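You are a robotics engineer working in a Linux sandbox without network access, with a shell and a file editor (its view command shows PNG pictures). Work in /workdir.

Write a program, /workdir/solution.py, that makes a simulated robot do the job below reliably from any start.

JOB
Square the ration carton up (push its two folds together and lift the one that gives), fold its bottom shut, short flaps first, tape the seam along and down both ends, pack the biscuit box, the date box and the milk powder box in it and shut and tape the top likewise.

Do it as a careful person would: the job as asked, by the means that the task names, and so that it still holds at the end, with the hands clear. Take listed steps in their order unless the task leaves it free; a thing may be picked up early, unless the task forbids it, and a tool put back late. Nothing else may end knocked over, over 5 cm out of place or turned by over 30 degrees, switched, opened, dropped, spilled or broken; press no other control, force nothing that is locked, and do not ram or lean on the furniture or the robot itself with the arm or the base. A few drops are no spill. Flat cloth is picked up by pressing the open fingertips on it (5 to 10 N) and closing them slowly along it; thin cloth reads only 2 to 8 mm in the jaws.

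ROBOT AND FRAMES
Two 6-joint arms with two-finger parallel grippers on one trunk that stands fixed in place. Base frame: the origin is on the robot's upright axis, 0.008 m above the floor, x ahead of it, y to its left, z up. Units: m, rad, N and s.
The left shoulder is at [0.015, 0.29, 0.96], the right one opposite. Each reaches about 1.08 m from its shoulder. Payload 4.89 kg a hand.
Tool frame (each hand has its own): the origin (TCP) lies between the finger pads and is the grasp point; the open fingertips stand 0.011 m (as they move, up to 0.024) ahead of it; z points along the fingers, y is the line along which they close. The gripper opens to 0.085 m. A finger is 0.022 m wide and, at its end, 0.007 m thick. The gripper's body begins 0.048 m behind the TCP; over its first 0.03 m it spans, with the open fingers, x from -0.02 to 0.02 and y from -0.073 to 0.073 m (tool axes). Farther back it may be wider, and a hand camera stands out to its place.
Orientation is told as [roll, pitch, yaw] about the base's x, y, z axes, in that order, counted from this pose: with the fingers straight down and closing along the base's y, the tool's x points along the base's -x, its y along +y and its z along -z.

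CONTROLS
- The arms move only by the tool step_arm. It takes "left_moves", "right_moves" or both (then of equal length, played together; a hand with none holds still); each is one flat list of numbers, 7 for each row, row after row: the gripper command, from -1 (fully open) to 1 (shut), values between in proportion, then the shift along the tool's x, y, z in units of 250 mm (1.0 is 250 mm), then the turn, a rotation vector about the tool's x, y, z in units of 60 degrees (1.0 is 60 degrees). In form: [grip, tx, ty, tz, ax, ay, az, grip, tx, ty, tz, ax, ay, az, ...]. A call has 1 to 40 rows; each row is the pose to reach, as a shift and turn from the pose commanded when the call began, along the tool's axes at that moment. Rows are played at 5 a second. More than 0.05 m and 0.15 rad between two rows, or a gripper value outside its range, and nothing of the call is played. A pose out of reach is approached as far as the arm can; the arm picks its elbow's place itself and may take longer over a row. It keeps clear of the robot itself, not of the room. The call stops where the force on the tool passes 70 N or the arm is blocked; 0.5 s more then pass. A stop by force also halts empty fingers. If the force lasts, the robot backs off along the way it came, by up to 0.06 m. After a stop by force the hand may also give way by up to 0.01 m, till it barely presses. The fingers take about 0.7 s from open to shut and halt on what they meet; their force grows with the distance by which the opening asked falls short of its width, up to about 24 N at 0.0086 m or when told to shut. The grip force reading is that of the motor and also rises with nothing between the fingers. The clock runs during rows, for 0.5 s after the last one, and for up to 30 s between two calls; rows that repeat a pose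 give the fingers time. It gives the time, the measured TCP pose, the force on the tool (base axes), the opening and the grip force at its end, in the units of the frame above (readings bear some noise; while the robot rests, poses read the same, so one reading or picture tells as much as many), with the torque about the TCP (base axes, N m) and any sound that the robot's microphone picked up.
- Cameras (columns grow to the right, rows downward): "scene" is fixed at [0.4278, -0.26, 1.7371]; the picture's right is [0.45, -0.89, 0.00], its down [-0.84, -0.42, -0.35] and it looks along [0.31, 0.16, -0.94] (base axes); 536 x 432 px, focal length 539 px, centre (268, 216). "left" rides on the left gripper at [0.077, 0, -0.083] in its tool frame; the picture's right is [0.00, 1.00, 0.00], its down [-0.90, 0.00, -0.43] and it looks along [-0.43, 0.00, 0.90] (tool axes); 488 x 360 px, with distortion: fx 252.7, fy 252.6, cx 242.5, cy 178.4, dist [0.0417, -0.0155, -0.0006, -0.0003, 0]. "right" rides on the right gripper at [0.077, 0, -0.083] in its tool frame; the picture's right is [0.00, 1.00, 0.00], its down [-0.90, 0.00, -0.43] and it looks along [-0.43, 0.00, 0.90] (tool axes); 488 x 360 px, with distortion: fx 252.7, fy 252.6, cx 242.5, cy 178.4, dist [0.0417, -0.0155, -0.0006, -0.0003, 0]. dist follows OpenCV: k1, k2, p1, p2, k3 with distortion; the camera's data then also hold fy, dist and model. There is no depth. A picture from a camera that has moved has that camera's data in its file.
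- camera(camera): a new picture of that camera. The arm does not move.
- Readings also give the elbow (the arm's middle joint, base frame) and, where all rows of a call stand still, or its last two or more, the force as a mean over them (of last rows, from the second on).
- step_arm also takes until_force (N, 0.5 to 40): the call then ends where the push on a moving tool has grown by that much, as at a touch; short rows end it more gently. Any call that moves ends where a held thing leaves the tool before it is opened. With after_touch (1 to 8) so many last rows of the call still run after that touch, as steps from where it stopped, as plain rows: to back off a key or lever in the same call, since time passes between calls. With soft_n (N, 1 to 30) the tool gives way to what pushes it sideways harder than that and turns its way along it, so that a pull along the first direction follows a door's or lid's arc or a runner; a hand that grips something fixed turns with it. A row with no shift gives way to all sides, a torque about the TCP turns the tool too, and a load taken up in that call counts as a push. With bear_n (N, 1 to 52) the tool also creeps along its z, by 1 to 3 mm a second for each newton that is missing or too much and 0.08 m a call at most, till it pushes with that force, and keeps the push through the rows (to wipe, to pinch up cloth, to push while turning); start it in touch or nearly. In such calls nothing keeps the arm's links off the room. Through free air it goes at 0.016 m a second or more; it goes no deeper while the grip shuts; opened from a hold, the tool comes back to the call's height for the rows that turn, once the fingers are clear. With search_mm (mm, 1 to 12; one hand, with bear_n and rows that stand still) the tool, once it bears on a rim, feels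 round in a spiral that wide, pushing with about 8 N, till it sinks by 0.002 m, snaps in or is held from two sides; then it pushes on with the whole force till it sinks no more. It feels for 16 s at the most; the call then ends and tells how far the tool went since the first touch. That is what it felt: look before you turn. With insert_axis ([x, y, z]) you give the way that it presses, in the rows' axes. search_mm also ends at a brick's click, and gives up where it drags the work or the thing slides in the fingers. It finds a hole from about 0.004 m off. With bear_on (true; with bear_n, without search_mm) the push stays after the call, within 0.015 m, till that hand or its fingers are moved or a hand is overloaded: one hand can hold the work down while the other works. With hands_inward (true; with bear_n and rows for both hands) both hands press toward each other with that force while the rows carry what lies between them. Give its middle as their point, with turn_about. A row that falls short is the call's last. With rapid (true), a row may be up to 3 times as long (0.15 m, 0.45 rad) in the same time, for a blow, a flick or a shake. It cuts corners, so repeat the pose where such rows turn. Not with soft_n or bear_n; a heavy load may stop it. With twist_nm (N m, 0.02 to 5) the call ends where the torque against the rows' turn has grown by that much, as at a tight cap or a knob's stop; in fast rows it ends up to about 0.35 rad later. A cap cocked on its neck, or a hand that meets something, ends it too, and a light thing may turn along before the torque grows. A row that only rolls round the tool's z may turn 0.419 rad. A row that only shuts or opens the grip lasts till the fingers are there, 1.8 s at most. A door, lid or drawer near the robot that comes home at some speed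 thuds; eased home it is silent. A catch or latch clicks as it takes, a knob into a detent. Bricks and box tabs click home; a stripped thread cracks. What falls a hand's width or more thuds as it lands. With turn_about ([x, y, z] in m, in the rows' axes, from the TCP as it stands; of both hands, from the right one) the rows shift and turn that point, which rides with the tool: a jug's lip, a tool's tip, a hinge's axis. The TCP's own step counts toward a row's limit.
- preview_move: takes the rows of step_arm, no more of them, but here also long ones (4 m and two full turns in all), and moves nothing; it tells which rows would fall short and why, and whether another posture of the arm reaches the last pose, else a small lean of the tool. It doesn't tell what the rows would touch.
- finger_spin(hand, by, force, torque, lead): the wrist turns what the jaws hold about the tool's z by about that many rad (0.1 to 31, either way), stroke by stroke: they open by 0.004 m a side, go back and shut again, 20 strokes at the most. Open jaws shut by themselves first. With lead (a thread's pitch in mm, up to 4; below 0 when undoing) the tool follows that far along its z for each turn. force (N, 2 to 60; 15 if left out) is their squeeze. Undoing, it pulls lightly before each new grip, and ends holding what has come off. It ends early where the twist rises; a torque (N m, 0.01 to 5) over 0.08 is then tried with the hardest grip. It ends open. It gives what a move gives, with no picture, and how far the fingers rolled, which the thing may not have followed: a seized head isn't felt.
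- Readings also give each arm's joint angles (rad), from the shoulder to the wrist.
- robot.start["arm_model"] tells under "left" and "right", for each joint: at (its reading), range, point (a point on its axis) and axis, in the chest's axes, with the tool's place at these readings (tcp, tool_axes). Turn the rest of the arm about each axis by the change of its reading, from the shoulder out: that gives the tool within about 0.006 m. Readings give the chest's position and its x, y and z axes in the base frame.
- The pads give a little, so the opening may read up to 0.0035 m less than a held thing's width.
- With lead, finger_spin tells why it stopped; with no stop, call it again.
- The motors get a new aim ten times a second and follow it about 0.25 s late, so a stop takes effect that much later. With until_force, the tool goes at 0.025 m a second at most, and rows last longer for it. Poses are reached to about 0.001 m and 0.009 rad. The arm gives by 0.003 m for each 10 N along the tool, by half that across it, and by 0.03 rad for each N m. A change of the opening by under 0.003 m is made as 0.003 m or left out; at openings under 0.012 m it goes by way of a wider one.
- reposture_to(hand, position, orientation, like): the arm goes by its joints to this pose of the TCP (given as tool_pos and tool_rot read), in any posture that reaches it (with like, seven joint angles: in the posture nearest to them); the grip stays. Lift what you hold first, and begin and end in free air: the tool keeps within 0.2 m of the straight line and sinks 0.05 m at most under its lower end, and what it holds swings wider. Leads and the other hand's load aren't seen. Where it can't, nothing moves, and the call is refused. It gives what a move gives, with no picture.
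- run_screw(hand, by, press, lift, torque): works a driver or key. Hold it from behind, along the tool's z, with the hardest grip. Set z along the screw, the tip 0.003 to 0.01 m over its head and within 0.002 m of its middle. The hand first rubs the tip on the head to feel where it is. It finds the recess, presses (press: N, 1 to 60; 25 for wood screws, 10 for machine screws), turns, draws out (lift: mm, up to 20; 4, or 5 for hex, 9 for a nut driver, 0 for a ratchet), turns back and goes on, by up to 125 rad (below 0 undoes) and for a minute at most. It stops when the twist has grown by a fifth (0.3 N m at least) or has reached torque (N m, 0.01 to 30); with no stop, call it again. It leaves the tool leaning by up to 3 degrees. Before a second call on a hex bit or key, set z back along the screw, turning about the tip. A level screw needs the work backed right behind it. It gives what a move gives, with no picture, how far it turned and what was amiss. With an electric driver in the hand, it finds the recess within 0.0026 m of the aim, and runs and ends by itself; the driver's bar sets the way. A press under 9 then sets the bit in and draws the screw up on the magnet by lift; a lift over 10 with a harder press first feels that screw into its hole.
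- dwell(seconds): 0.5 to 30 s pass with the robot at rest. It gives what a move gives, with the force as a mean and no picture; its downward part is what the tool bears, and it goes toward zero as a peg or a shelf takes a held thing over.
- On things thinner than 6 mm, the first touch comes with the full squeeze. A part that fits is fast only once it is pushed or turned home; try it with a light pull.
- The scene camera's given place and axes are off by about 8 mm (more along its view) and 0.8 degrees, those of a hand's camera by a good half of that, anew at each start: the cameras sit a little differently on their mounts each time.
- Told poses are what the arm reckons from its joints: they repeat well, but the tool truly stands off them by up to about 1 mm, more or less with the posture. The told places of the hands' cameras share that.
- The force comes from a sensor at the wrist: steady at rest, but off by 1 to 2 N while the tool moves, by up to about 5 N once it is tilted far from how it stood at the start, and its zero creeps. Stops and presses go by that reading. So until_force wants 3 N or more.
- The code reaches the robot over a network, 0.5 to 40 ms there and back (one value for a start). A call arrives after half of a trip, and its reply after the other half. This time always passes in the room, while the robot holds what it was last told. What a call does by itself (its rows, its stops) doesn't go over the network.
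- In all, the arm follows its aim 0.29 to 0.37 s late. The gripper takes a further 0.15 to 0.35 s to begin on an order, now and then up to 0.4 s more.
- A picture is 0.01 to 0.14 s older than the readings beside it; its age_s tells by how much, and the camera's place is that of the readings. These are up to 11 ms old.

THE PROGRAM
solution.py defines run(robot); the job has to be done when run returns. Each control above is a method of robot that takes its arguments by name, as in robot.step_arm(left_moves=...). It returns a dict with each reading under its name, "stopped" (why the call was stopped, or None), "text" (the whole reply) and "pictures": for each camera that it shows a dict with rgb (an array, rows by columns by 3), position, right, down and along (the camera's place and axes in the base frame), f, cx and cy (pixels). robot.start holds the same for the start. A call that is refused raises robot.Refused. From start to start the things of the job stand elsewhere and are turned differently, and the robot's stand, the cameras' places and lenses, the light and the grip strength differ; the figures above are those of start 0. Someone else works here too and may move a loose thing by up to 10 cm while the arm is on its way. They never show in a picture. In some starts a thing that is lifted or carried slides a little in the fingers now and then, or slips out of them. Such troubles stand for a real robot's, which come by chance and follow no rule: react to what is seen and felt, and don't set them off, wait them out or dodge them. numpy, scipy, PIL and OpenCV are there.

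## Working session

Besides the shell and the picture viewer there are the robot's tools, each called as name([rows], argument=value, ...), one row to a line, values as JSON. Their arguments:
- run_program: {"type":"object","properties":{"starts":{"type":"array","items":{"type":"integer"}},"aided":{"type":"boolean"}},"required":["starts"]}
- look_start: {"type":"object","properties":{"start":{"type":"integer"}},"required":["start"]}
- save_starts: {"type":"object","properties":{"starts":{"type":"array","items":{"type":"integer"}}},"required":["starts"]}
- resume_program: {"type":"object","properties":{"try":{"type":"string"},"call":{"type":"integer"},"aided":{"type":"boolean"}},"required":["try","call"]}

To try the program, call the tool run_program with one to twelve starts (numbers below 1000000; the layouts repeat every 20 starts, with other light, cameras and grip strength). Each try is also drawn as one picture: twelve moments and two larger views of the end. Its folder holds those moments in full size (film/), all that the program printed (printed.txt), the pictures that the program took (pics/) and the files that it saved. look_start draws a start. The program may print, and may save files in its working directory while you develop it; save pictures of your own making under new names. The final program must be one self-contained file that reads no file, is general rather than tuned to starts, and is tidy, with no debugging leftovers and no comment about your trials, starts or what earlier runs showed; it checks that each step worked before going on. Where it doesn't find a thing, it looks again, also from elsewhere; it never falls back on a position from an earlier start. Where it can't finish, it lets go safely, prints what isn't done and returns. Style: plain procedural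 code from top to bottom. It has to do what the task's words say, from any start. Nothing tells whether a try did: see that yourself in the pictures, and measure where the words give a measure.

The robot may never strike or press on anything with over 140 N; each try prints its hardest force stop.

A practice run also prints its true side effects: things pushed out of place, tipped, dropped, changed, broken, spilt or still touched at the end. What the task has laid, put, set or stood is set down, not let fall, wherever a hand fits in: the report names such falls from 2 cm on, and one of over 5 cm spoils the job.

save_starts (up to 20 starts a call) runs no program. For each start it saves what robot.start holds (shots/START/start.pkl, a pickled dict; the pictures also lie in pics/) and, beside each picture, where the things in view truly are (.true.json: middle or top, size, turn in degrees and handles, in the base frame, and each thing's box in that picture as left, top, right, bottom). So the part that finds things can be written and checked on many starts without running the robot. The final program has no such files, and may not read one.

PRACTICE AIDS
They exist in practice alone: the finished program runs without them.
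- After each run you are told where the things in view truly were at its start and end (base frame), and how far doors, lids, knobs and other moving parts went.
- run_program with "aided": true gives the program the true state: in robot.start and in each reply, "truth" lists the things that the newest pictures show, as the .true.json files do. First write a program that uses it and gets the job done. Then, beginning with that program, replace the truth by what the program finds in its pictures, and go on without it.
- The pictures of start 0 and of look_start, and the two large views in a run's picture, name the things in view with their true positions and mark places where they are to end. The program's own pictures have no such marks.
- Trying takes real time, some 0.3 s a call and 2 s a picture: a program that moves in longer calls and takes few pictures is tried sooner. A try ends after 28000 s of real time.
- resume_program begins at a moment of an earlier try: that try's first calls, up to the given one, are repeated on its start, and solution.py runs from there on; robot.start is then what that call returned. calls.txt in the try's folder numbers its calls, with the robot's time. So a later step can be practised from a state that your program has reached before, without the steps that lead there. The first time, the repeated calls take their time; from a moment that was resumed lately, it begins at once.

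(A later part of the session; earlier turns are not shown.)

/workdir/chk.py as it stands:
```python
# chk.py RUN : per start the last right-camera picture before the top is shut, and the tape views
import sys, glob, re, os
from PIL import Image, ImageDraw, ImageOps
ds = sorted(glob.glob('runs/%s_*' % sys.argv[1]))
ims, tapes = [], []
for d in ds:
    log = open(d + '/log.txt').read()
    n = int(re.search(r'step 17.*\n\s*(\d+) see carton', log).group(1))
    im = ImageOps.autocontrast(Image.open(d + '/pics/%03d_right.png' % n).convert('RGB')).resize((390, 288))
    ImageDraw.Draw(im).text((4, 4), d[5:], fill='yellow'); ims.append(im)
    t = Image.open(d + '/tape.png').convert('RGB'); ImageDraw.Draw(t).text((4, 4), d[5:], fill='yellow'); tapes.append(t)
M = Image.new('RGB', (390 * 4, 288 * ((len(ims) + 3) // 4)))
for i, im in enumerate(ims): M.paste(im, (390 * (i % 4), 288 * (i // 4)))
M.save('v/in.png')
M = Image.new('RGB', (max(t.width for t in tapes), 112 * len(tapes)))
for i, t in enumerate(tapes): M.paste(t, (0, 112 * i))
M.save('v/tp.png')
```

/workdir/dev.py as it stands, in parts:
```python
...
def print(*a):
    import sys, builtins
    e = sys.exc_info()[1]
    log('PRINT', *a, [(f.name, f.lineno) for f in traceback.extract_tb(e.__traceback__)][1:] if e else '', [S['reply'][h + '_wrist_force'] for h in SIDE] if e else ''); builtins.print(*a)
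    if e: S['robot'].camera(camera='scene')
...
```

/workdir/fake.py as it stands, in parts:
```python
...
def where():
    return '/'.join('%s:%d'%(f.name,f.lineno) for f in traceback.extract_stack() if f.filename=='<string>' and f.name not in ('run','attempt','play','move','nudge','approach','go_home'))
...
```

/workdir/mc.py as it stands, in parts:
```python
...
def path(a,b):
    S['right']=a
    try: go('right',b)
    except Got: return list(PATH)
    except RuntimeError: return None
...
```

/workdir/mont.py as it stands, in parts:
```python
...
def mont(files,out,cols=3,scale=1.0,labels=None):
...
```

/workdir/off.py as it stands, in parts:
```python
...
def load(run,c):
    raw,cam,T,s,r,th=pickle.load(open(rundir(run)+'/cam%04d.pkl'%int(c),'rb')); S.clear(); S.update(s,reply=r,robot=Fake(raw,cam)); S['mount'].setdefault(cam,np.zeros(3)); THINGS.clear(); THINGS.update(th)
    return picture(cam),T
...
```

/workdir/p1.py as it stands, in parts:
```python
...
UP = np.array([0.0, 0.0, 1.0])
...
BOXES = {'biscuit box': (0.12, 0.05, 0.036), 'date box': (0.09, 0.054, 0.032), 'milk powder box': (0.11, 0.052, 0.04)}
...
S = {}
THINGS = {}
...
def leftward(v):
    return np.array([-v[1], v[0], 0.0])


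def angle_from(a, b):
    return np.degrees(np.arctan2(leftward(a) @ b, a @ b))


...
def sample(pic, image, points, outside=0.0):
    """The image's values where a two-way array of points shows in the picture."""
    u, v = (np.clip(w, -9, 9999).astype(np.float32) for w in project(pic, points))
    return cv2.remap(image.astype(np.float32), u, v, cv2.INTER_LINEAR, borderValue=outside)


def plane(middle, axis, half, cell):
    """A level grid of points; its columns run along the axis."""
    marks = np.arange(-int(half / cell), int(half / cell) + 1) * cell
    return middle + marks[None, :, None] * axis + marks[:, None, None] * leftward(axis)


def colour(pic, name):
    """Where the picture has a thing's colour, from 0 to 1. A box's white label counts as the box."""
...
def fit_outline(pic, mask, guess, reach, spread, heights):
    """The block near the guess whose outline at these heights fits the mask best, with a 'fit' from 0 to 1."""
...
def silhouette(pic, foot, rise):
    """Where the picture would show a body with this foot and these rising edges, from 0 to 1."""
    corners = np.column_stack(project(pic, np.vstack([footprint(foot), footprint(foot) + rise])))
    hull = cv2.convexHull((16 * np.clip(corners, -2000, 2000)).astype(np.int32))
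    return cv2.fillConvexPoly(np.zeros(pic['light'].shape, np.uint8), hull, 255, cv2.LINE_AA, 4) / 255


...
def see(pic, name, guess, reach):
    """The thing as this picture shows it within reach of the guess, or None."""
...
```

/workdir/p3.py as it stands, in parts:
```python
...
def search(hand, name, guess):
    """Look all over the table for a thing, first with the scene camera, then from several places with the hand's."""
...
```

```bash
cd /workdir; ls runs/070_start41/pics/*.png | xargs -n1 basename | tr '\n' ' '; grep -c camera runs/070_start41/calls.txt; sed -n 498,508p runs/070_start41/calls.txt; ls runs/070_start41/cam* | tail -30 | xargs -n1 basename | tr '\n' ' '
```

```text
000_left.png 000_right.png 000_scene.png 002_scene.png 003_left.png 004_right.png 014_left.png 017_left.png 020_left.png 023_left.png 026_scene.png 030_right.png 032_right.png 035_right.png 038_right.png 042_scene.png 044_scene.png 045_left.png 046_right.png 049_right.png 051_right.png 054_right.png 056_right.png 060_left.png 063_left.png 076_left.png 079_left.png 093_left.png 095_left.png 111_right.png 133_right.png 137_right.png 154_right.png 158_right.png 174_right.png 176_right.png 202_right.png 205_right.png 231_right.png 234_right.png 237_right.png 258_right.png 260_right.png 276_right.png 316_right.png 318_right.png 323_right.png 328_right.png 352_right.png 387_right.png 408_right.png 420_right.png 439_right.png 444_right.png 446_right.png 448_right.png 450_right.png 466_right.png 468_right.png 485_right.png 487_right.png 491_left.png 492_left.png 495_left.png 497_left.png 509_left.png 510_left.png 512_left.png 515_left.png 530_left.png 531_left.png 540_left.png 544_left.png 557_right.png 594_right.png 596_right.png 600_right.png 605_right.png 625_right.png 658_right.png 685_right.png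 695_right.png 719_right.png 723_right.png 725_right.png 727_right.png 83
498 1170.9 s step_arm
499 1173.5 s step_arm
500 1174.8 s step_arm
501 1177.8 s step_arm
502 1182.2 s step_arm
503 1186.6 s step_arm
504 1186.7 s camera
505 1188.8 s step_arm
506 1192.4 s step_arm
507 1193.7 s step_arm
508 1198.3 s step_arm
cam0402.pkl cam0417.pkl cam0419.pkl cam0435.pkl cam0437.pkl cam0441.pkl cam0442.pkl cam0444.pkl cam0446.pkl cam0458.pkl cam0459.pkl cam0461.pkl cam0464.pkl cam0478.pkl cam0479.pkl cam0488.pkl cam0491.pkl cam0504.pkl cam0540.pkl cam0542.pkl cam0546.pkl cam0550.pkl cam0570.pkl cam0602.pkl cam0629.pkl cam0639.pkl cam0662.pkl cam0666.pkl cam0668.pkl cam0670.pkl 
```

```bash
cd /workdir; python3 - <<'E'
s=open('chk.py').read()
s=s.replace("Image.open(d + '/pics/%03d_right.png' % n).convert('RGB')","Image.fromarray(__import__('pickle').load(open(d + '/cam%04d.pkl' % n, 'rb'))[0]['rgb'].astype('uint8'))")
open('chk.py','w').write(s)
E
python3 chk.py 070
```

```text
(no output)
```

View /workdir/v/in.png

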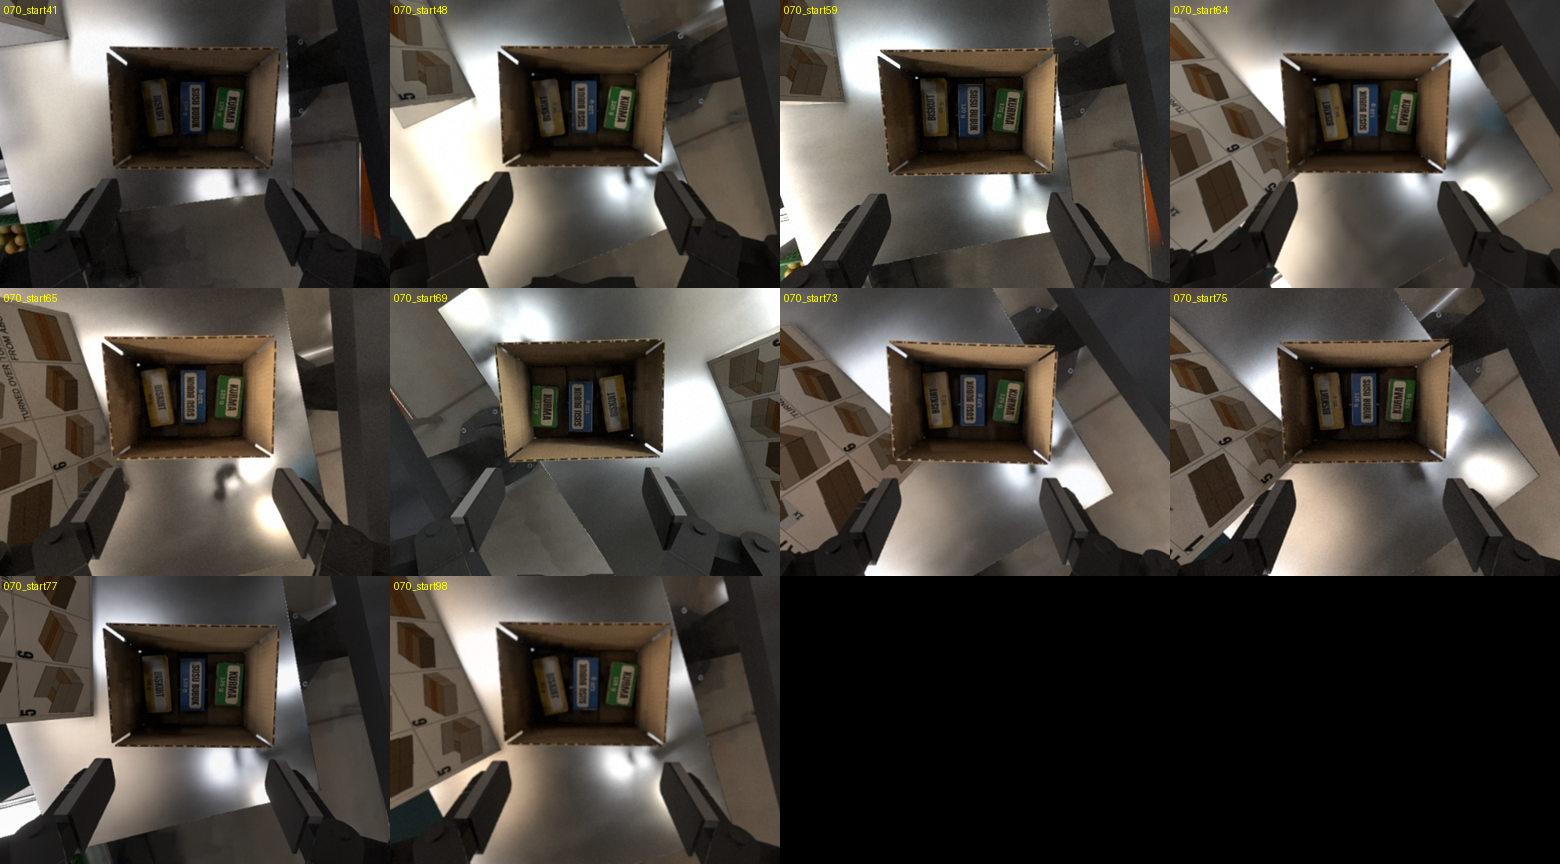

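View /workdir/v/tp.png

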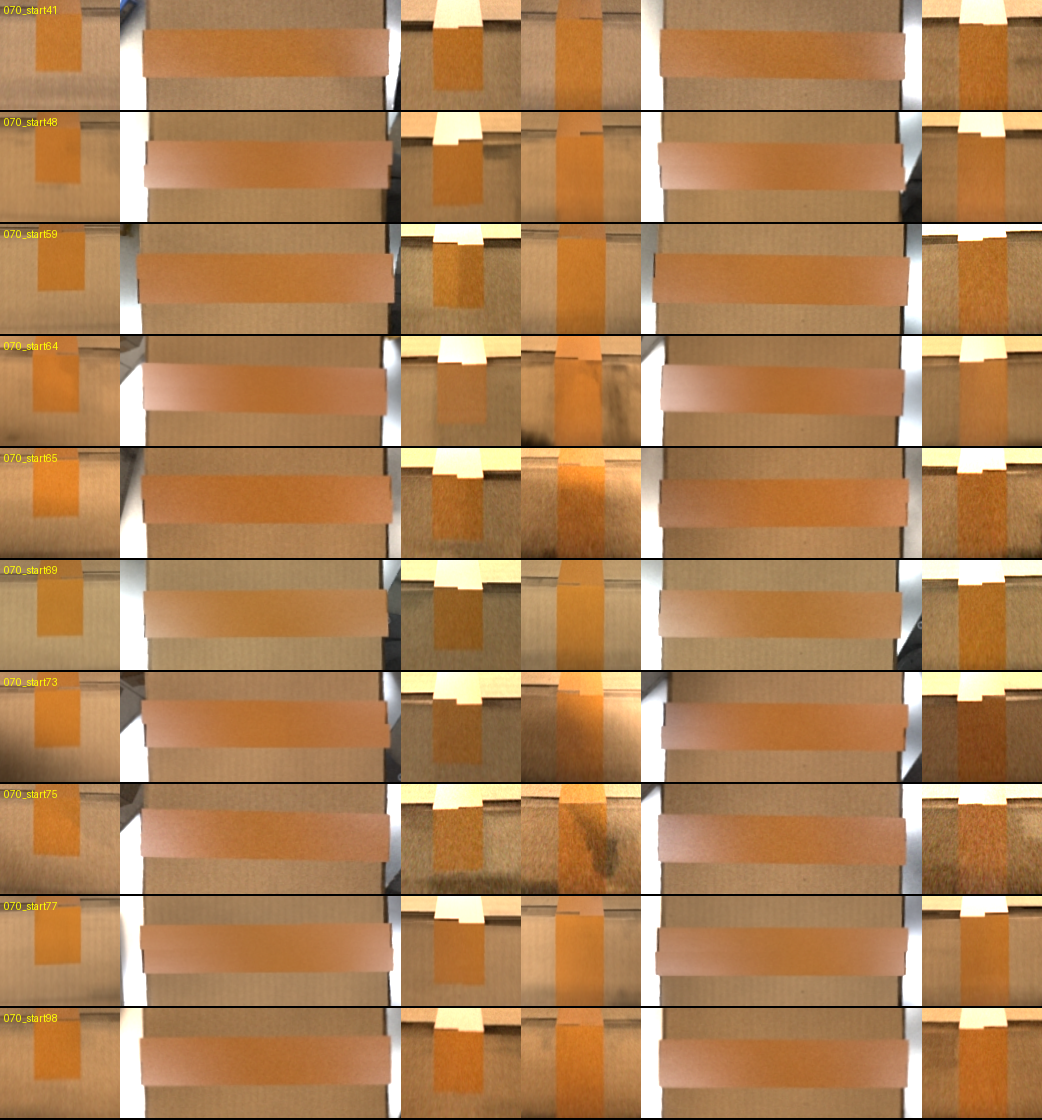

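```bash
cd /workdir; cat off.py; cat ed.py; cat mk.sh; cat fk.sh; ls -d runs/* | wc -l; du -sh runs; df -h . | tail -1
```

```text
import os
if os.path.exists("/workdir/v/a.png"): os.remove("/workdir/v/a.png")
import pickle, sys, glob, time
exec(open('/workdir/p1.py').read()+open('/workdir/p2.py').read()+open('/workdir/p3.py').read())
from ortho import mont, Image
np.set_printoptions(precision=3,suppress=True,linewidth=200)
class Fake:
    def __init__(s,p,c): s.r={'pictures':{c:p}}
    def camera(s,camera): return s.r
def rundir(r): return glob.glob('/workdir/runs/%03d_start%s'%(int(str(r).split('.')[0]), str(r).split('.')[1] if '.' in str(r) else '*'))[0]
def load(run,c):
    raw,cam,T,s,r,th=pickle.load(open(rundir(run)+'/cam%04d.pkl'%int(c),'rb')); S.clear(); S.update(s,reply=r,robot=Fake(raw,cam)); S['mount'].setdefault(cam,np.zeros(3)); THINGS.clear(); THINGS.update(th)
    return picture(cam),T
def show(pic): return (255*(pic['rgb']/255.)**0.7).astype(np.uint8)
def draw(im,pic,f,col=(255,0,0),top=True):
    for z in (0,f['size'][2]) if top else (0,):
        P=f['at']+(np.array([[-.5,-.5,0],[.5,-.5,0],[.5,.5,0],[-.5,.5,0]])*f['size'])@block_axes(f).T+z*UP
        cv2.polylines(im,[np.stack(project(pic,P),-1).round().astype(np.int32)],True,col,1)
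def sub(f,*pairs):
    s=open('/workdir/'+f).read()
    for a,b in zip(pairs[::2],pairs[1::2]):
        assert s.count(a)==1,(s.count(a),a)
        s=s.replace(a,b)
    open('/workdir/'+f,'w').write(s)
def fn(f,name,new):
    s=open('/workdir/'+f).read(); a=s.index('def '+name+'(')
    b=s.find('\n\n\n',a); b=len(s)-1 if b<0 else b
    s=s[:a]+new.strip('\n')+s[b:] if new.strip() else s[:a]+s[b+3:]
    open('/workdir/'+f,'w').write(s)
#!/bin/bash
# mk.sh LAST VERBOSE [run.start step [camcall]]   ; EXTRA=file appends a dev file
cd /workdir; cat p1.py p2.py p3.py dev.py $EXTRA > solution.py
R=None
if [ -n "$3" ]; then d=$(printf "runs/%03d_start%s" ${3%.*} ${3#*.}); f=$d/state$(printf %02d $4).pkl
if [ -n "$5" ]; then f=/tmp/st.pkl; python3 -c "import pickle;c=pickle.load(open('$d/cam%04d.pkl'%$5,'rb'));pickle.dump(($4,$5,c[3],c[5]),open('$f','wb'))"; fi
R="'$(base64 -w0 $f)'"; python3 -c "import pickle;print('$d resume at call',pickle.load(open('$f','rb'))[1])"; fi
echo "LAST, VERBOSE, KEEP, RESUME = $1, $2, True, $R" >> solution.py
python3 -m py_compile solution.py
#!/bin/bash
cd /workdir; export OMP_NUM_THREADS=1; A=(); B=(); i=0
for a in "$@"; do if ((i++ % 2)); then B+=($a); else A+=($a); fi; done
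python3 fake.py ${A[@]} > /tmp/a.txt 2>&1 & python3 fake.py ${B[@]} > /tmp/b.txt 2>&1; wait; cat /tmp/a.txt /tmp/b.txt | cut -c1-420
127
4.8G	runs
/dev/vda        252G  6.3G   75G   8% /
```

```bash
cd /workdir; cat > t26.py <<'E'
from off import *
# how well are boxes in the carton seen?
res=collections.defaultdict(list)
for d in sorted(glob.glob('runs/0[5-7]*')):
    if not os.path.exists(d+'/log.txt'): continue
    log=open(d+'/log.txt').read()
    if 'step 17' not in log or 'step 14' not in log: continue
    r=d[5:8]+'.'+d.split('start')[1]
    line=[]
    for k,step in enumerate((14,15,16,17)):
        m=re.search(r'step %d .*\n\s*(\d+) see carton'%step,log)
        if not m: continue
        try: pic,_=load(r,m.group(1))
        except Exception as e: continue
        c=see(pic,'carton',THINGS['carton'],0.15)
        if not c: continue
        P=plane(c['at']+0.04*UP,c['axis'],0.12,0.002)[18:-18]
        for j,name in enumerate(BOXES):
            mask=colour(pic,name)
            f=fit_outline(pic,mask,dict(c,size=BOXES[name]),0.12,90,[0,BOXES[name][2]])
            area=sample(pic,mask,P).sum()*0.002**2/np.prod(BOXES[name][:2])
            res[name,j<k].append((round(float(f['fit']),2),round(float(area),2),r,step))
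for k,v in sorted(res.items()):
    print(k,len(v))
    for i in (0,1):
        s=sorted(v,key=lambda x:x[i],reverse=not k[1]); print('   ',s[:5])
E
time OMP_NUM_THREADS=1 python3 t26.py
```

```text
('biscuit box', False) 36
    [(0.59, 0.81, '050.6', 14), (0.38, 0.41, '052.15', 14), (0.27, 0.2, '050.4', 14), (0.13, 0.09, '052.14', 14), (0.09, 0.07, '052.13', 14)]
    [(0.59, 0.81, '050.6', 14), (0.38, 0.41, '052.15', 14), (0.27, 0.2, '050.4', 14), (0.13, 0.09, '052.14', 14), (0.09, 0.07, '052.13', 14)]
('biscuit box', True) 100
    [(0.0, 0.03, '052.13', 15), (0.0, 0.04, '052.9', 15), (0.0, 0.08, '064.46', 16), (0.01, 0.01, '064.42', 15), (0.03, 0.08, '070.69', 16)]
    [(0.01, 0.01, '064.42', 15), (0.0, 0.03, '052.13', 15), (0.0, 0.04, '052.9', 15), (0.04, 0.04, '070.69', 15), (0.07, 0.05, '064.46', 15)]
('date box', False) 72
    [(0.83, 1.1, '052.13', 15), (0.83, 1.11, '052.15', 15), (0.83, 1.08, '052.9', 15), (0.82, 1.07, '050.2', 15), (0.82, 1.14, '050.3', 15)]
    [(0.82, 1.15, '050.6', 15), (0.82, 1.14, '050.3', 15), (0.82, 1.14, '052.14', 15), (0.82, 1.11, '050.4', 15), (0.83, 1.11, '052.15', 15)]
('date box', True) 64
    [(0.8, 1.06, '070.69', 17), (0.81, 1.12, '052.13', 16), (0.81, 1.12, '056.21', 17), (0.81, 1.08, '064.42', 17), (0.81, 1.16, '064.44', 17)]
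    [(0.83, 1.04, '056.21', 16), (0.82, 1.04, '056.39', 16), (0.83, 1.06, '056.28', 17), (0.82, 1.06, '070.69', 16), (0.8, 1.06, '070.69', 17)]
('milk powder box', False) 108
    [(0.83, 1.1, '052.9', 16), (0.82, 1.06, '050.2', 16), (0.82, 1.17, '050.3', 16), (0.82, 1.12, '052.13', 16), (0.82, 1.16, '052.14', 16)]
    [(0.82, 1.17, '050.3', 16), (0.81, 1.16, '050.4', 16), (0.82, 1.16, '052.14', 16), (0.81, 1.15, '050.6', 16), (0.82, 1.12, '052.13', 16)]
('milk powder box', True) 28
    [(0.77, 1.02, '064.53', 17), (0.79, 1.19, '066.47', 17), (0.8, 1.13, '056.28', 17), (0.8, 1.09, '064.42', 17), (0.8, 1.07, '064.51', 17)]
    [(0.77, 1.02, '064.53', 17), (0.8, 1.06, '070.69', 17), (0.8, 1.07, '064.51', 17), (0.8, 1.09, '064.42', 17), (0.8, 1.09, '066.56', 17)]
real	0m50.788s
user	0m49.634s
sys	0m0.912s
```

```bash
cd /workdir; cat > t27.py <<'E'
from off import *
ims=[];names=[]
rows=[]
for d in sorted(glob.glob('runs/0[5-7]*')):
    if not os.path.exists(d+'/log.txt') or int(d[5:8])<56: continue
    log=open(d+'/log.txt').read()
    if 'step 17' not in log or 'step 14' not in log: continue
    r=d[5:8]+'.'+d.split('start')[1]
    m=re.search(r'step 15 .*\n\s*(\d+) see carton',log)
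    pic,_=load(r,m.group(1))
    c=see(pic,'carton',THINGS['carton'],0.15)
    P=plane(c['at']+0.04*UP,c['axis'],0.12,0.001)[36:-36]
    mask=colour(pic,'biscuit box')
    f=fit_outline(pic,mask,dict(c,size=BOXES['biscuit box']),0.12,90,[0,0.036])
    rgb=sample(pic,pic['rgb'],P); t=sample(pic,pic['tint'],P)
    rows.append((f['fit'],r,np.hstack([(rgb/np.percentile(rgb,99)*255).clip(0,255),np.dstack([((t[...,1]-t[...,0])*400+60).clip(0,255)]*3)]).astype(np.uint8), np.median(rgb)))
rows.sort(key=lambda x:x[0])
print([(round(float(r[0]),2),r[1],int(r[3])) for r in rows])
mont([Image.fromarray(r[2]) for r in rows[:12]],'v/a.png',3,1.0,[r[1] for r in rows[:12]])
E
OMP_NUM_THREADS=1 python3 t27.py
```

```text
[(0.01, '064.42', 18), (0.04, '070.69', 20), (0.07, '064.46', 21), (0.11, '056.27', 23), (0.15, '064.53', 20), (0.15, '066.40', 21), (0.16, '066.56', 20), (0.17, '064.43', 15), (0.18, '064.44', 28), (0.19, '070.98', 24), (0.22, '070.73', 23), (0.23, '064.51', 17), (0.27, '070.65', 27), (0.28, '056.39', 17), (0.29, '056.28', 19), (0.29, '056.21', 21), (0.3, '070.75', 25), (0.34, '066.50', 13), (0.34, '056.38', 33), (0.36, '064.45', 33), (0.38, '066.52', 19), (0.4, '070.59', 20), (0.5, '070.77', 24), (0.51, '070.64', 25), (0.52, '070.48', 17), (0.56, '066.54', 25), (0.56, '070.41', 28), (0.59, '066.47', 23)]
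```

View /workdir/v/a.png

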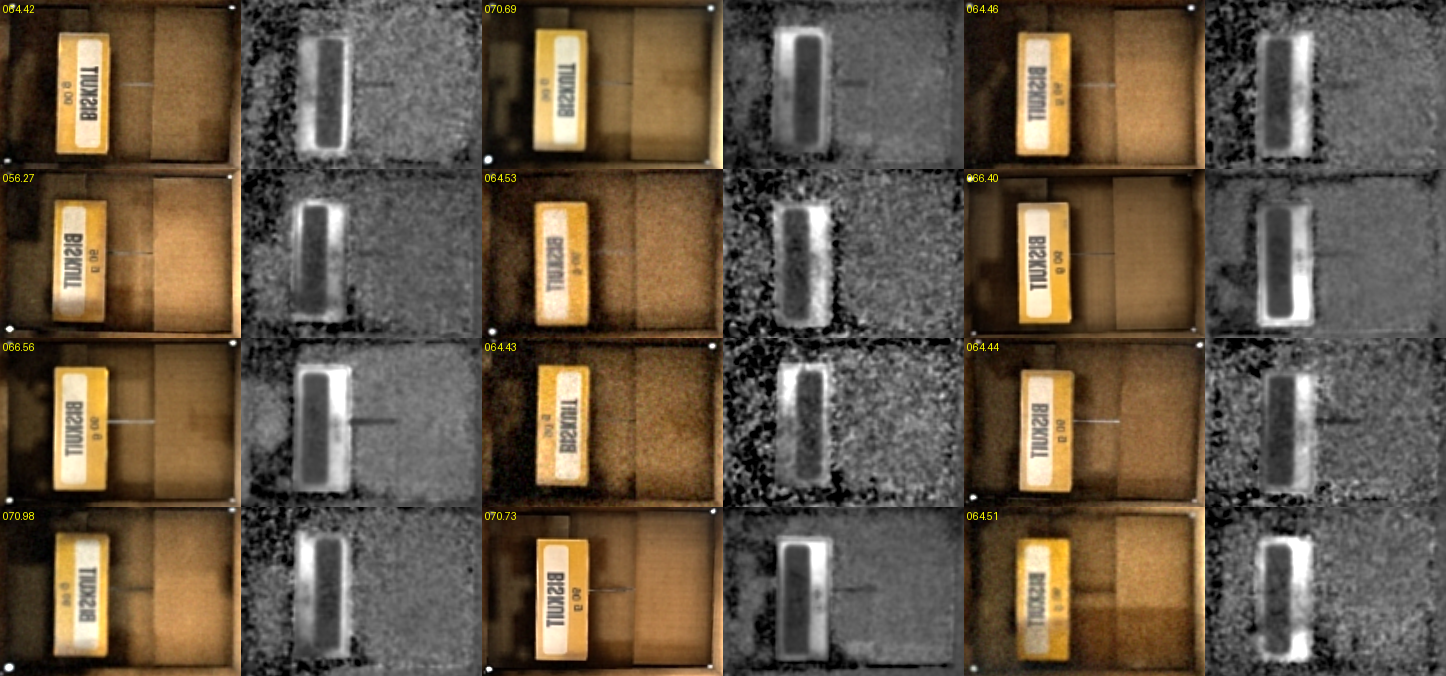

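```bash
cd /workdir; sed -e 's/mask=colour(pic,name)/mask=pic["light"] if name=="biscuit box" else colour(pic,name)/' -e "s/runs\/0\[5-7\]\*'))/runs\/0[6-7]*')+glob.glob('runs\/056*'))/" -e 's/,0.12,90,/,0.1,90,/' t26.py > t28.py; OMP_NUM_THREADS=1 python3 t28.py | awk 'NR%3!=0'
```

```text
('biscuit box', False) 28
    [(1.98, 24.58, '070.48', 14), (1.93, 25.67, '070.75', 14), (1.86, 24.43, '070.69', 14), (1.78, 23.88, '064.43', 14), (1.76, 24.54, '064.42', 14)]
('biscuit box', True) 84
    [(1.05, 21.03, '070.41', 17), (1.09, 24.52, '070.98', 16), (1.1, 25.23, '070.98', 15), (1.14, 25.53, '064.45', 16), (1.16, 23.4, '056.21', 17)]
('date box', False) 56
    [(0.0, 0.0, '056.21', 14), (0.0, 0.0, '056.21', 15), (0.0, 0.0, '056.27', 14), (0.0, 0.0, '056.27', 15), (0.0, 0.0, '056.28', 14)]
('date box', True) 56
    [(0.8, 1.06, '070.69', 17), (0.81, 1.12, '056.21', 17), (0.81, 1.08, '064.42', 17), (0.81, 1.16, '064.44', 17), (0.81, 1.16, '064.46', 17)]
('milk powder box', False) 84
    [(0.0, 0.0, '056.21', 14), (0.0, 0.0, '056.21', 15), (0.0, 0.0, '056.21', 16), (0.0, 0.0, '056.27', 14), (0.0, 0.0, '056.27', 15)]
('milk powder box', True) 28
    [(0.77, 1.02, '064.53', 17), (0.79, 1.19, '066.47', 17), (0.8, 1.13, '056.28', 17), (0.8, 1.09, '064.42', 17), (0.8, 1.07, '064.51', 17)]
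```

```bash
cd /workdir; cat > t28.py <<'E'
from off import *
res=collections.defaultdict(list)
for d in sorted(glob.glob('runs/0[6-7]*')+glob.glob('runs/056*')):
    if not os.path.exists(d+'/log.txt'): continue
    log=open(d+'/log.txt').read()
    if 'step 17' not in log or 'step 14' not in log: continue
    r=d[5:8]+'.'+d.split('start')[1]
    for k,step in enumerate((14,15,16,17)):
        m=re.search(r'step %d .*\n\s*(\d+) see carton'%step,log)
        pic,_=load(r,m.group(1))
        c=see(pic,'carton',THINGS['carton'],0.15)
        name='biscuit box'
        floor=silhouette(pic,c,0.04*UP)>0.5
        masks={'light':np.where(floor,pic['light'],np.median(pic['light'][floor])),
               'top':floor*(pic['light']>np.percentile(pic['light'][floor],80))}
        for key,mask in masks.items():
            f=fit_outline(pic,mask,dict(c,size=BOXES[name]),0.1,90,[0,BOXES[name][2]])
            res[key,k].append((round(float(f['fit']),2),r))
for k,v in sorted(res.items()):
    s=sorted(v); print(k,len(v),s[:3],s[-3:])
E
OMP_NUM_THREADS=1 python3 t28.py
```

```text
('light', 0) 28 [(0.94, '066.50'), (0.96, '056.39'), (0.97, '056.21')] [(1.22, '064.44'), (1.23, '064.45'), (1.25, '056.38')]
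('light', 1) 28 [(0.94, '056.39'), (0.97, '064.51'), (0.98, '070.59')] [(1.29, '066.47'), (1.29, '070.64'), (1.3, '064.45')]
('light', 2) 28 [(0.81, '064.51'), (0.9, '056.39'), (0.99, '056.27')] [(1.28, '064.45'), (1.29, '066.56'), (1.43, '070.64')]
('light', 3) 28 [(0.9, '070.41'), (1.0, '064.51'), (1.0, '066.50')] [(1.25, '070.59'), (1.27, '056.38'), (1.28, '070.75')]
('top', 0) 28 [(0.4, '064.43'), (0.41, '056.27'), (0.43, '056.39')] [(0.58, '070.69'), (0.61, '066.50'), (0.64, '064.45')]
('top', 1) 28 [(0.47, '056.27'), (0.51, '070.48'), (0.53, '066.47')] [(0.82, '070.69'), (0.83, '064.43'), (0.83, '064.44')]
('top', 2) 28 [(0.59, '056.27'), (0.65, '070.48'), (0.67, '064.51')] [(0.82, '066.40'), (0.82, '066.56'), (0.82, '070.69')]
('top', 3) 28 [(0.41, '056.28'), (0.41, '070.77'), (0.43, '064.46')] [(0.62, '066.40'), (0.63, '064.43'), (0.65, '064.42')]
```

```bash
cd /workdir; cat > t28.py <<'E'
from off import *
res=collections.defaultdict(list)
for d in sorted(glob.glob('runs/0[6-7]*')+glob.glob('runs/056*')):
    if not os.path.exists(d+'/log.txt'): continue
    log=open(d+'/log.txt').read()
    if 'step 17' not in log or 'step 14' not in log: continue
    r=d[5:8]+'.'+d.split('start')[1]
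    for k,step in enumerate((14,15,16,17)):
        m=re.search(r'step %d .*\n\s*(\d+) see carton'%step,log)
        pic,_=load(r,m.group(1))
        c=see(pic,'carton',THINGS['carton'],0.15)
        floor=silhouette(pic,c,0.04*UP)>0.5
        t=cv2.GaussianBlur(pic['tint'],(0,0),1.5); a,b=t[floor].T
        lit=pic['light'][floor]>np.median(pic['light'][floor])
        y=b-a; y=y-np.median(y[lit])
        a0,b0=pic['tint'][floor].T
        for key,v in {'y.12':(lit&(y>0.12)).mean(),'y.16':(lit&(y>0.16)).mean(),'y.16 all':((b-a)>np.median(b-a)+0.16).mean(),'abs':((b>0.42)&(b>1.8*a)).mean(),'abs2':((b>0.42)&(b>2*a)).mean(),'abs raw':((b0>0.42)&(b0>2*a0)).mean()}.items():
            res[key,min(k,2)].append((round(float(v),3),r))
for k,v in sorted(res.items()):
    s=sorted(v); print(k,len(v),s[:3],s[len(s)//2][0],s[-3:])
E
OMP_NUM_THREADS=1 python3 t28.py
```

```text
('abs', 0) 28 [(0.0, '056.21'), (0.0, '056.27'), (0.0, '056.38')] 0.0 [(0.001, '070.65'), (0.003, '064.43'), (0.003, '064.44')]
('abs', 1) 28 [(0.025, '070.69'), (0.027, '056.27'), (0.033, '066.50')] 0.051 [(0.066, '064.51'), (0.069, '066.54'), (0.069, '066.56')]
('abs', 2) 56 [(0.037, '070.69'), (0.045, '064.46'), (0.047, '056.21')] 0.084 [(0.109, '064.51'), (0.11, '056.38'), (0.11, '064.42')]
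('abs raw', 0) 28 [(0.0, '056.21'), (0.0, '056.27'), (0.0, '064.45')] 0.0 [(0.005, '064.53'), (0.012, '070.65'), (0.013, '064.43')]
('abs raw', 1) 28 [(0.027, '056.27'), (0.029, '070.69'), (0.039, '066.50')] 0.054 [(0.068, '066.56'), (0.071, '070.64'), (0.075, '066.54')]
('abs raw', 2) 56 [(0.047, '070.69'), (0.056, '064.46'), (0.064, '056.21')] 0.095 [(0.116, '064.51'), (0.119, '056.38'), (0.121, '056.38')]
('abs2', 0) 28 [(0.0, '056.21'), (0.0, '056.27'), (0.0, '056.28')] 0.0 [(0.0, '070.77'), (0.0, '070.98'), (0.001, '064.43')]
('abs2', 1) 28 [(0.023, '070.69'), (0.024, '056.27'), (0.032, '064.43')] 0.048 [(0.062, '066.56'), (0.064, '070.64'), (0.068, '066.54')]
('abs2', 2) 56 [(0.037, '070.69'), (0.044, '064.46'), (0.047, '056.21')] 0.082 [(0.107, '056.38'), (0.107, '064.42'), (0.11, '056.38')]
('y.12', 0) 28 [(0.0, '056.21'), (0.0, '056.27'), (0.0, '056.28')] 0.0 [(0.0, '070.75'), (0.0, '070.77'), (0.0, '070.98')]
('y.12', 1) 28 [(0.028, '070.69'), (0.032, '064.43'), (0.034, '056.27')] 0.053 [(0.063, '066.47'), (0.072, '066.54'), (0.073, '070.64')]
('y.12', 2) 56 [(0.086, '070.65'), (0.088, '070.73'), (0.089, '064.45')] 0.117 [(0.14, '066.52'), (0.141, '066.47'), (0.149, '066.56')]
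('y.16', 0) 28 [(0.0, '056.21'), (0.0, '056.27'), (0.0, '056.28')] 0.0 [(0.0, '070.75'), (0.0, '070.77'), (0.0, '070.98')]
('y.16', 1) 28 [(0.02, '070.69'), (0.024, '064.42'), (0.025, '056.27')] 0.043 [(0.056, '066.47'), (0.062, '070.64'), (0.064, '066.54')]
('y.16', 2) 56 [(0.075, '070.65'), (0.075, '070.73'), (0.078, '056.21')] 0.104 [(0.124, '066.56'), (0.125, '066.54'), (0.126, '066.47')]
('y.16 all', 0) 28 [(0.0, '056.21'), (0.0, '056.27'), (0.0, '056.28')] 0.0 [(0.0, '070.77'), (0.0, '070.98'), (0.001, '064.43')]
('y.16 all', 1) 28 [(0.026, '070.69'), (0.029, '056.27'), (0.033, '064.42')] 0.051 [(0.061, '066.47'), (0.07, '070.64'), (0.074, '066.54')]
('y.16 all', 2) 56 [(0.121, '070.69'), (0.128, '064.43'), (0.135, '056.21')] 0.161 [(0.177, '070.98'), (0.18, '066.56'), (0.188, '066.47')]
```

```bash
cd /workdir; sed -n '/step 14/,/step 17/p' runs/070_start64/log.txt | cut -c1-170; sed -n '/step 6/,/step 7/p' runs/070_start75/log.txt | head -20 | cut -c1-170
```

```text
 415 === step 14 pack t=911
 419 see carton [0.495 0.005]  143 h0.187 fit 0.67  
 420 see biscuit box None  tilt None
 422 see biscuit box [0.413 0.246]  32 h0.036 fit 0.83  tilt None
 424 see biscuit box [0.413 0.248]  31 h0.036 fit 0.78  tilt None
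 427 grip {'left': np.float64(0.047)} [(0.0492, 4.9)]
 434 grip {'left': np.float64(0.059)} [(0.0592, 0.0)]
 435 === step 15 pack t=965
 438 see carton [0.498 0.003]  144 h0.187 fit 0.70  
 439 see date box None  tilt None
 442 see date box [0.774 0.13 ]  6 h0.032 fit 0.83  tilt None
 444 see date box [0.77  0.131]  5 h0.032 fit 0.83  tilt None
 447 grip {'left': np.float64(0.051)} [(0.054, 6.5)]
 454 grip {'left': np.float64(0.063)} [(0.0636, 0.1)]
 455 === step 16 pack t=1011
 457 see carton [0.498 0.002]  143 h0.187 fit 0.69  
 458 see milk powder box None  tilt None
 460 PRINT Trying again, since the fingers met something on their way [('pack', 1503), ('spread_boxes', 1486), ('approach', 307), ('require', 232)] [[0.2, 0.9, 1.9], [-0.
 462 grip {'left': 0.012} [(0.0116, 0.0)]
 469 see carton [ 0.501 -0.001]  144 h0.187 fit 0.70  
 470 see milk powder box None  tilt None
 476 grip {'left': 0.06} [(0.0596, 0.2)]
 479 see milk powder box [0.586 0.293]  -28 h0.040 fit 0.83  tilt None
 481 see milk powder box [0.587 0.292]  -27 h0.040 fit 0.60  tilt None
 484 grip {'left': np.float64(0.048999999999999995)} [(0.0516, 5.2)]
 490 grip {'left': np.float64(0.061)} [(0.0612, 0.1)]
 491 === step 17 shut_flaps t=1118
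  51 === step 6 square_up t=112
  53 see carton [ 0.511 -0.268]  -88 h0.008 fit 0.78  
  56 see biscuit box [0.527 0.069]  -156 h0.036 fit 0.83  tilt None
  58 see biscuit box [0.524 0.067]  23 h0.036 fit 0.80  tilt None
  60 PRINT Trying again, since the fingers met something on their way [('park_box', 1059), ('pick_box', 1016), ('approach', 307), ('require', 232)] [[0.4, -0.3, 1.1], [0.
  66 see biscuit box [0.528 0.128]  22 h0.036 fit 0.81  tilt None
  68 see biscuit box [0.528 0.126]  21 h0.036 fit 0.83  tilt None
  70 see biscuit box [0.526 0.125]  21 h0.036 fit 0.83  tilt None
  73 grip {'left': np.float64(0.047)} [(0.0492, 4.7)]
  78 grip {'left': np.float64(0.059)} [(0.0587, 0.1)]
  81 see milk powder box [0.667 0.105]  178 h0.040 fit 0.84  tilt None
  83 see milk powder box [0.666 0.105]  -2 h0.040 fit 0.83  tilt None
  86 grip {'left': np.float64(0.048999999999999995)} [(0.0512, 6.5)]
  91 grip {'left': np.float64(0.061)} [(0.0611, 0.1)]
  95 see carton [ 0.509 -0.261]  -88 h0.008 fit 0.47  
 100 press left 8.9/10 went 12.3 calls 4 [ 0.505 -0.118  0.774]
 103 press right 9.9/10 went 8.1 calls 3 [ 0.518 -0.419  0.778]
 108 see carton [ 0.526 -0.192]  -88 h0.008 fit 0.79  
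 111 see carton [ 0.526 -0.185]  -88 h0.008 fit 0.49  
 117 press left+right 31.7/32 went 14.9 calls 3 [0.521 0.023 0.766] [ 0.533 -0.407  0.768]
```

```bash
cd /workdir; cat > t29.py <<'E'
from off import *
ims=[];names=[];out=[]
for d in sorted(glob.glob('runs/0[6-7]*')+glob.glob('runs/056*')):
    if not os.path.exists(d+'/log.txt'): continue
    log=open(d+'/log.txt').read()
    if 'step 17' not in log or 'step 14' not in log: continue
    r=d[5:8]+'.'+d.split('start')[1]
    m=re.search(r'step 16 .*\n\s*(\d+) see carton',log)
    pic,_=load(r,m.group(1))
    c=see(pic,'carton',THINGS['carton'],0.15)
    f=see(pic,'date box',c,0.12)
    out.append((r,int(1000*(f['at']-c['at'])@c['axis']),int(angle_from(leftward(c['axis']),f['axis'])+90)%180-90))
    if r[:3]=='070':
        P=plane(c['at']+0.04*UP,c['axis'],0.12,0.001)[36:-36]
        rgb=sample(pic,pic['rgb'],P); im=(rgb/np.percentile(rgb,99)*255).clip(0,255).astype(np.uint8); im[:,[113,127]]=255
        ims.append(Image.fromarray(im)); names.append(r)
print(out); mont(ims,'v/a.png',5,1.0,names)
load('70.64',461); print(S['left'][0], S['table'])
E
OMP_NUM_THREADS=1 python3 t29.py
```

```text
[('056.21', 38, 1), ('056.27', 40, -2), ('056.28', 38, 3), ('056.38', 42, -3), ('056.39', 42, 1), ('064.42', 43, -1), ('064.43', 36, -3), ('064.44', 42, -3), ('064.45', 42, 2), ('064.46', 41, 1), ('064.51', 37, 2), ('064.53', 39, -1), ('066.40', 42, 2), ('066.47', 42, 0), ('066.50', 42, 1), ('066.52', 42, 2), ('066.54', 42, -1), ('066.56', 41, 1), ('070.41', 43, -3), ('070.48', 41, 2), ('070.59', 42, 2), ('070.64', 39, 2), ('070.65', 38, 2), ('070.69', 39, -1), ('070.73', 38, -1), ('070.75', 38, -1), ('070.77', 42, 0), ('070.98', 42, -1)]
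[ 0.487 -0.013  0.789] 0.7309
```

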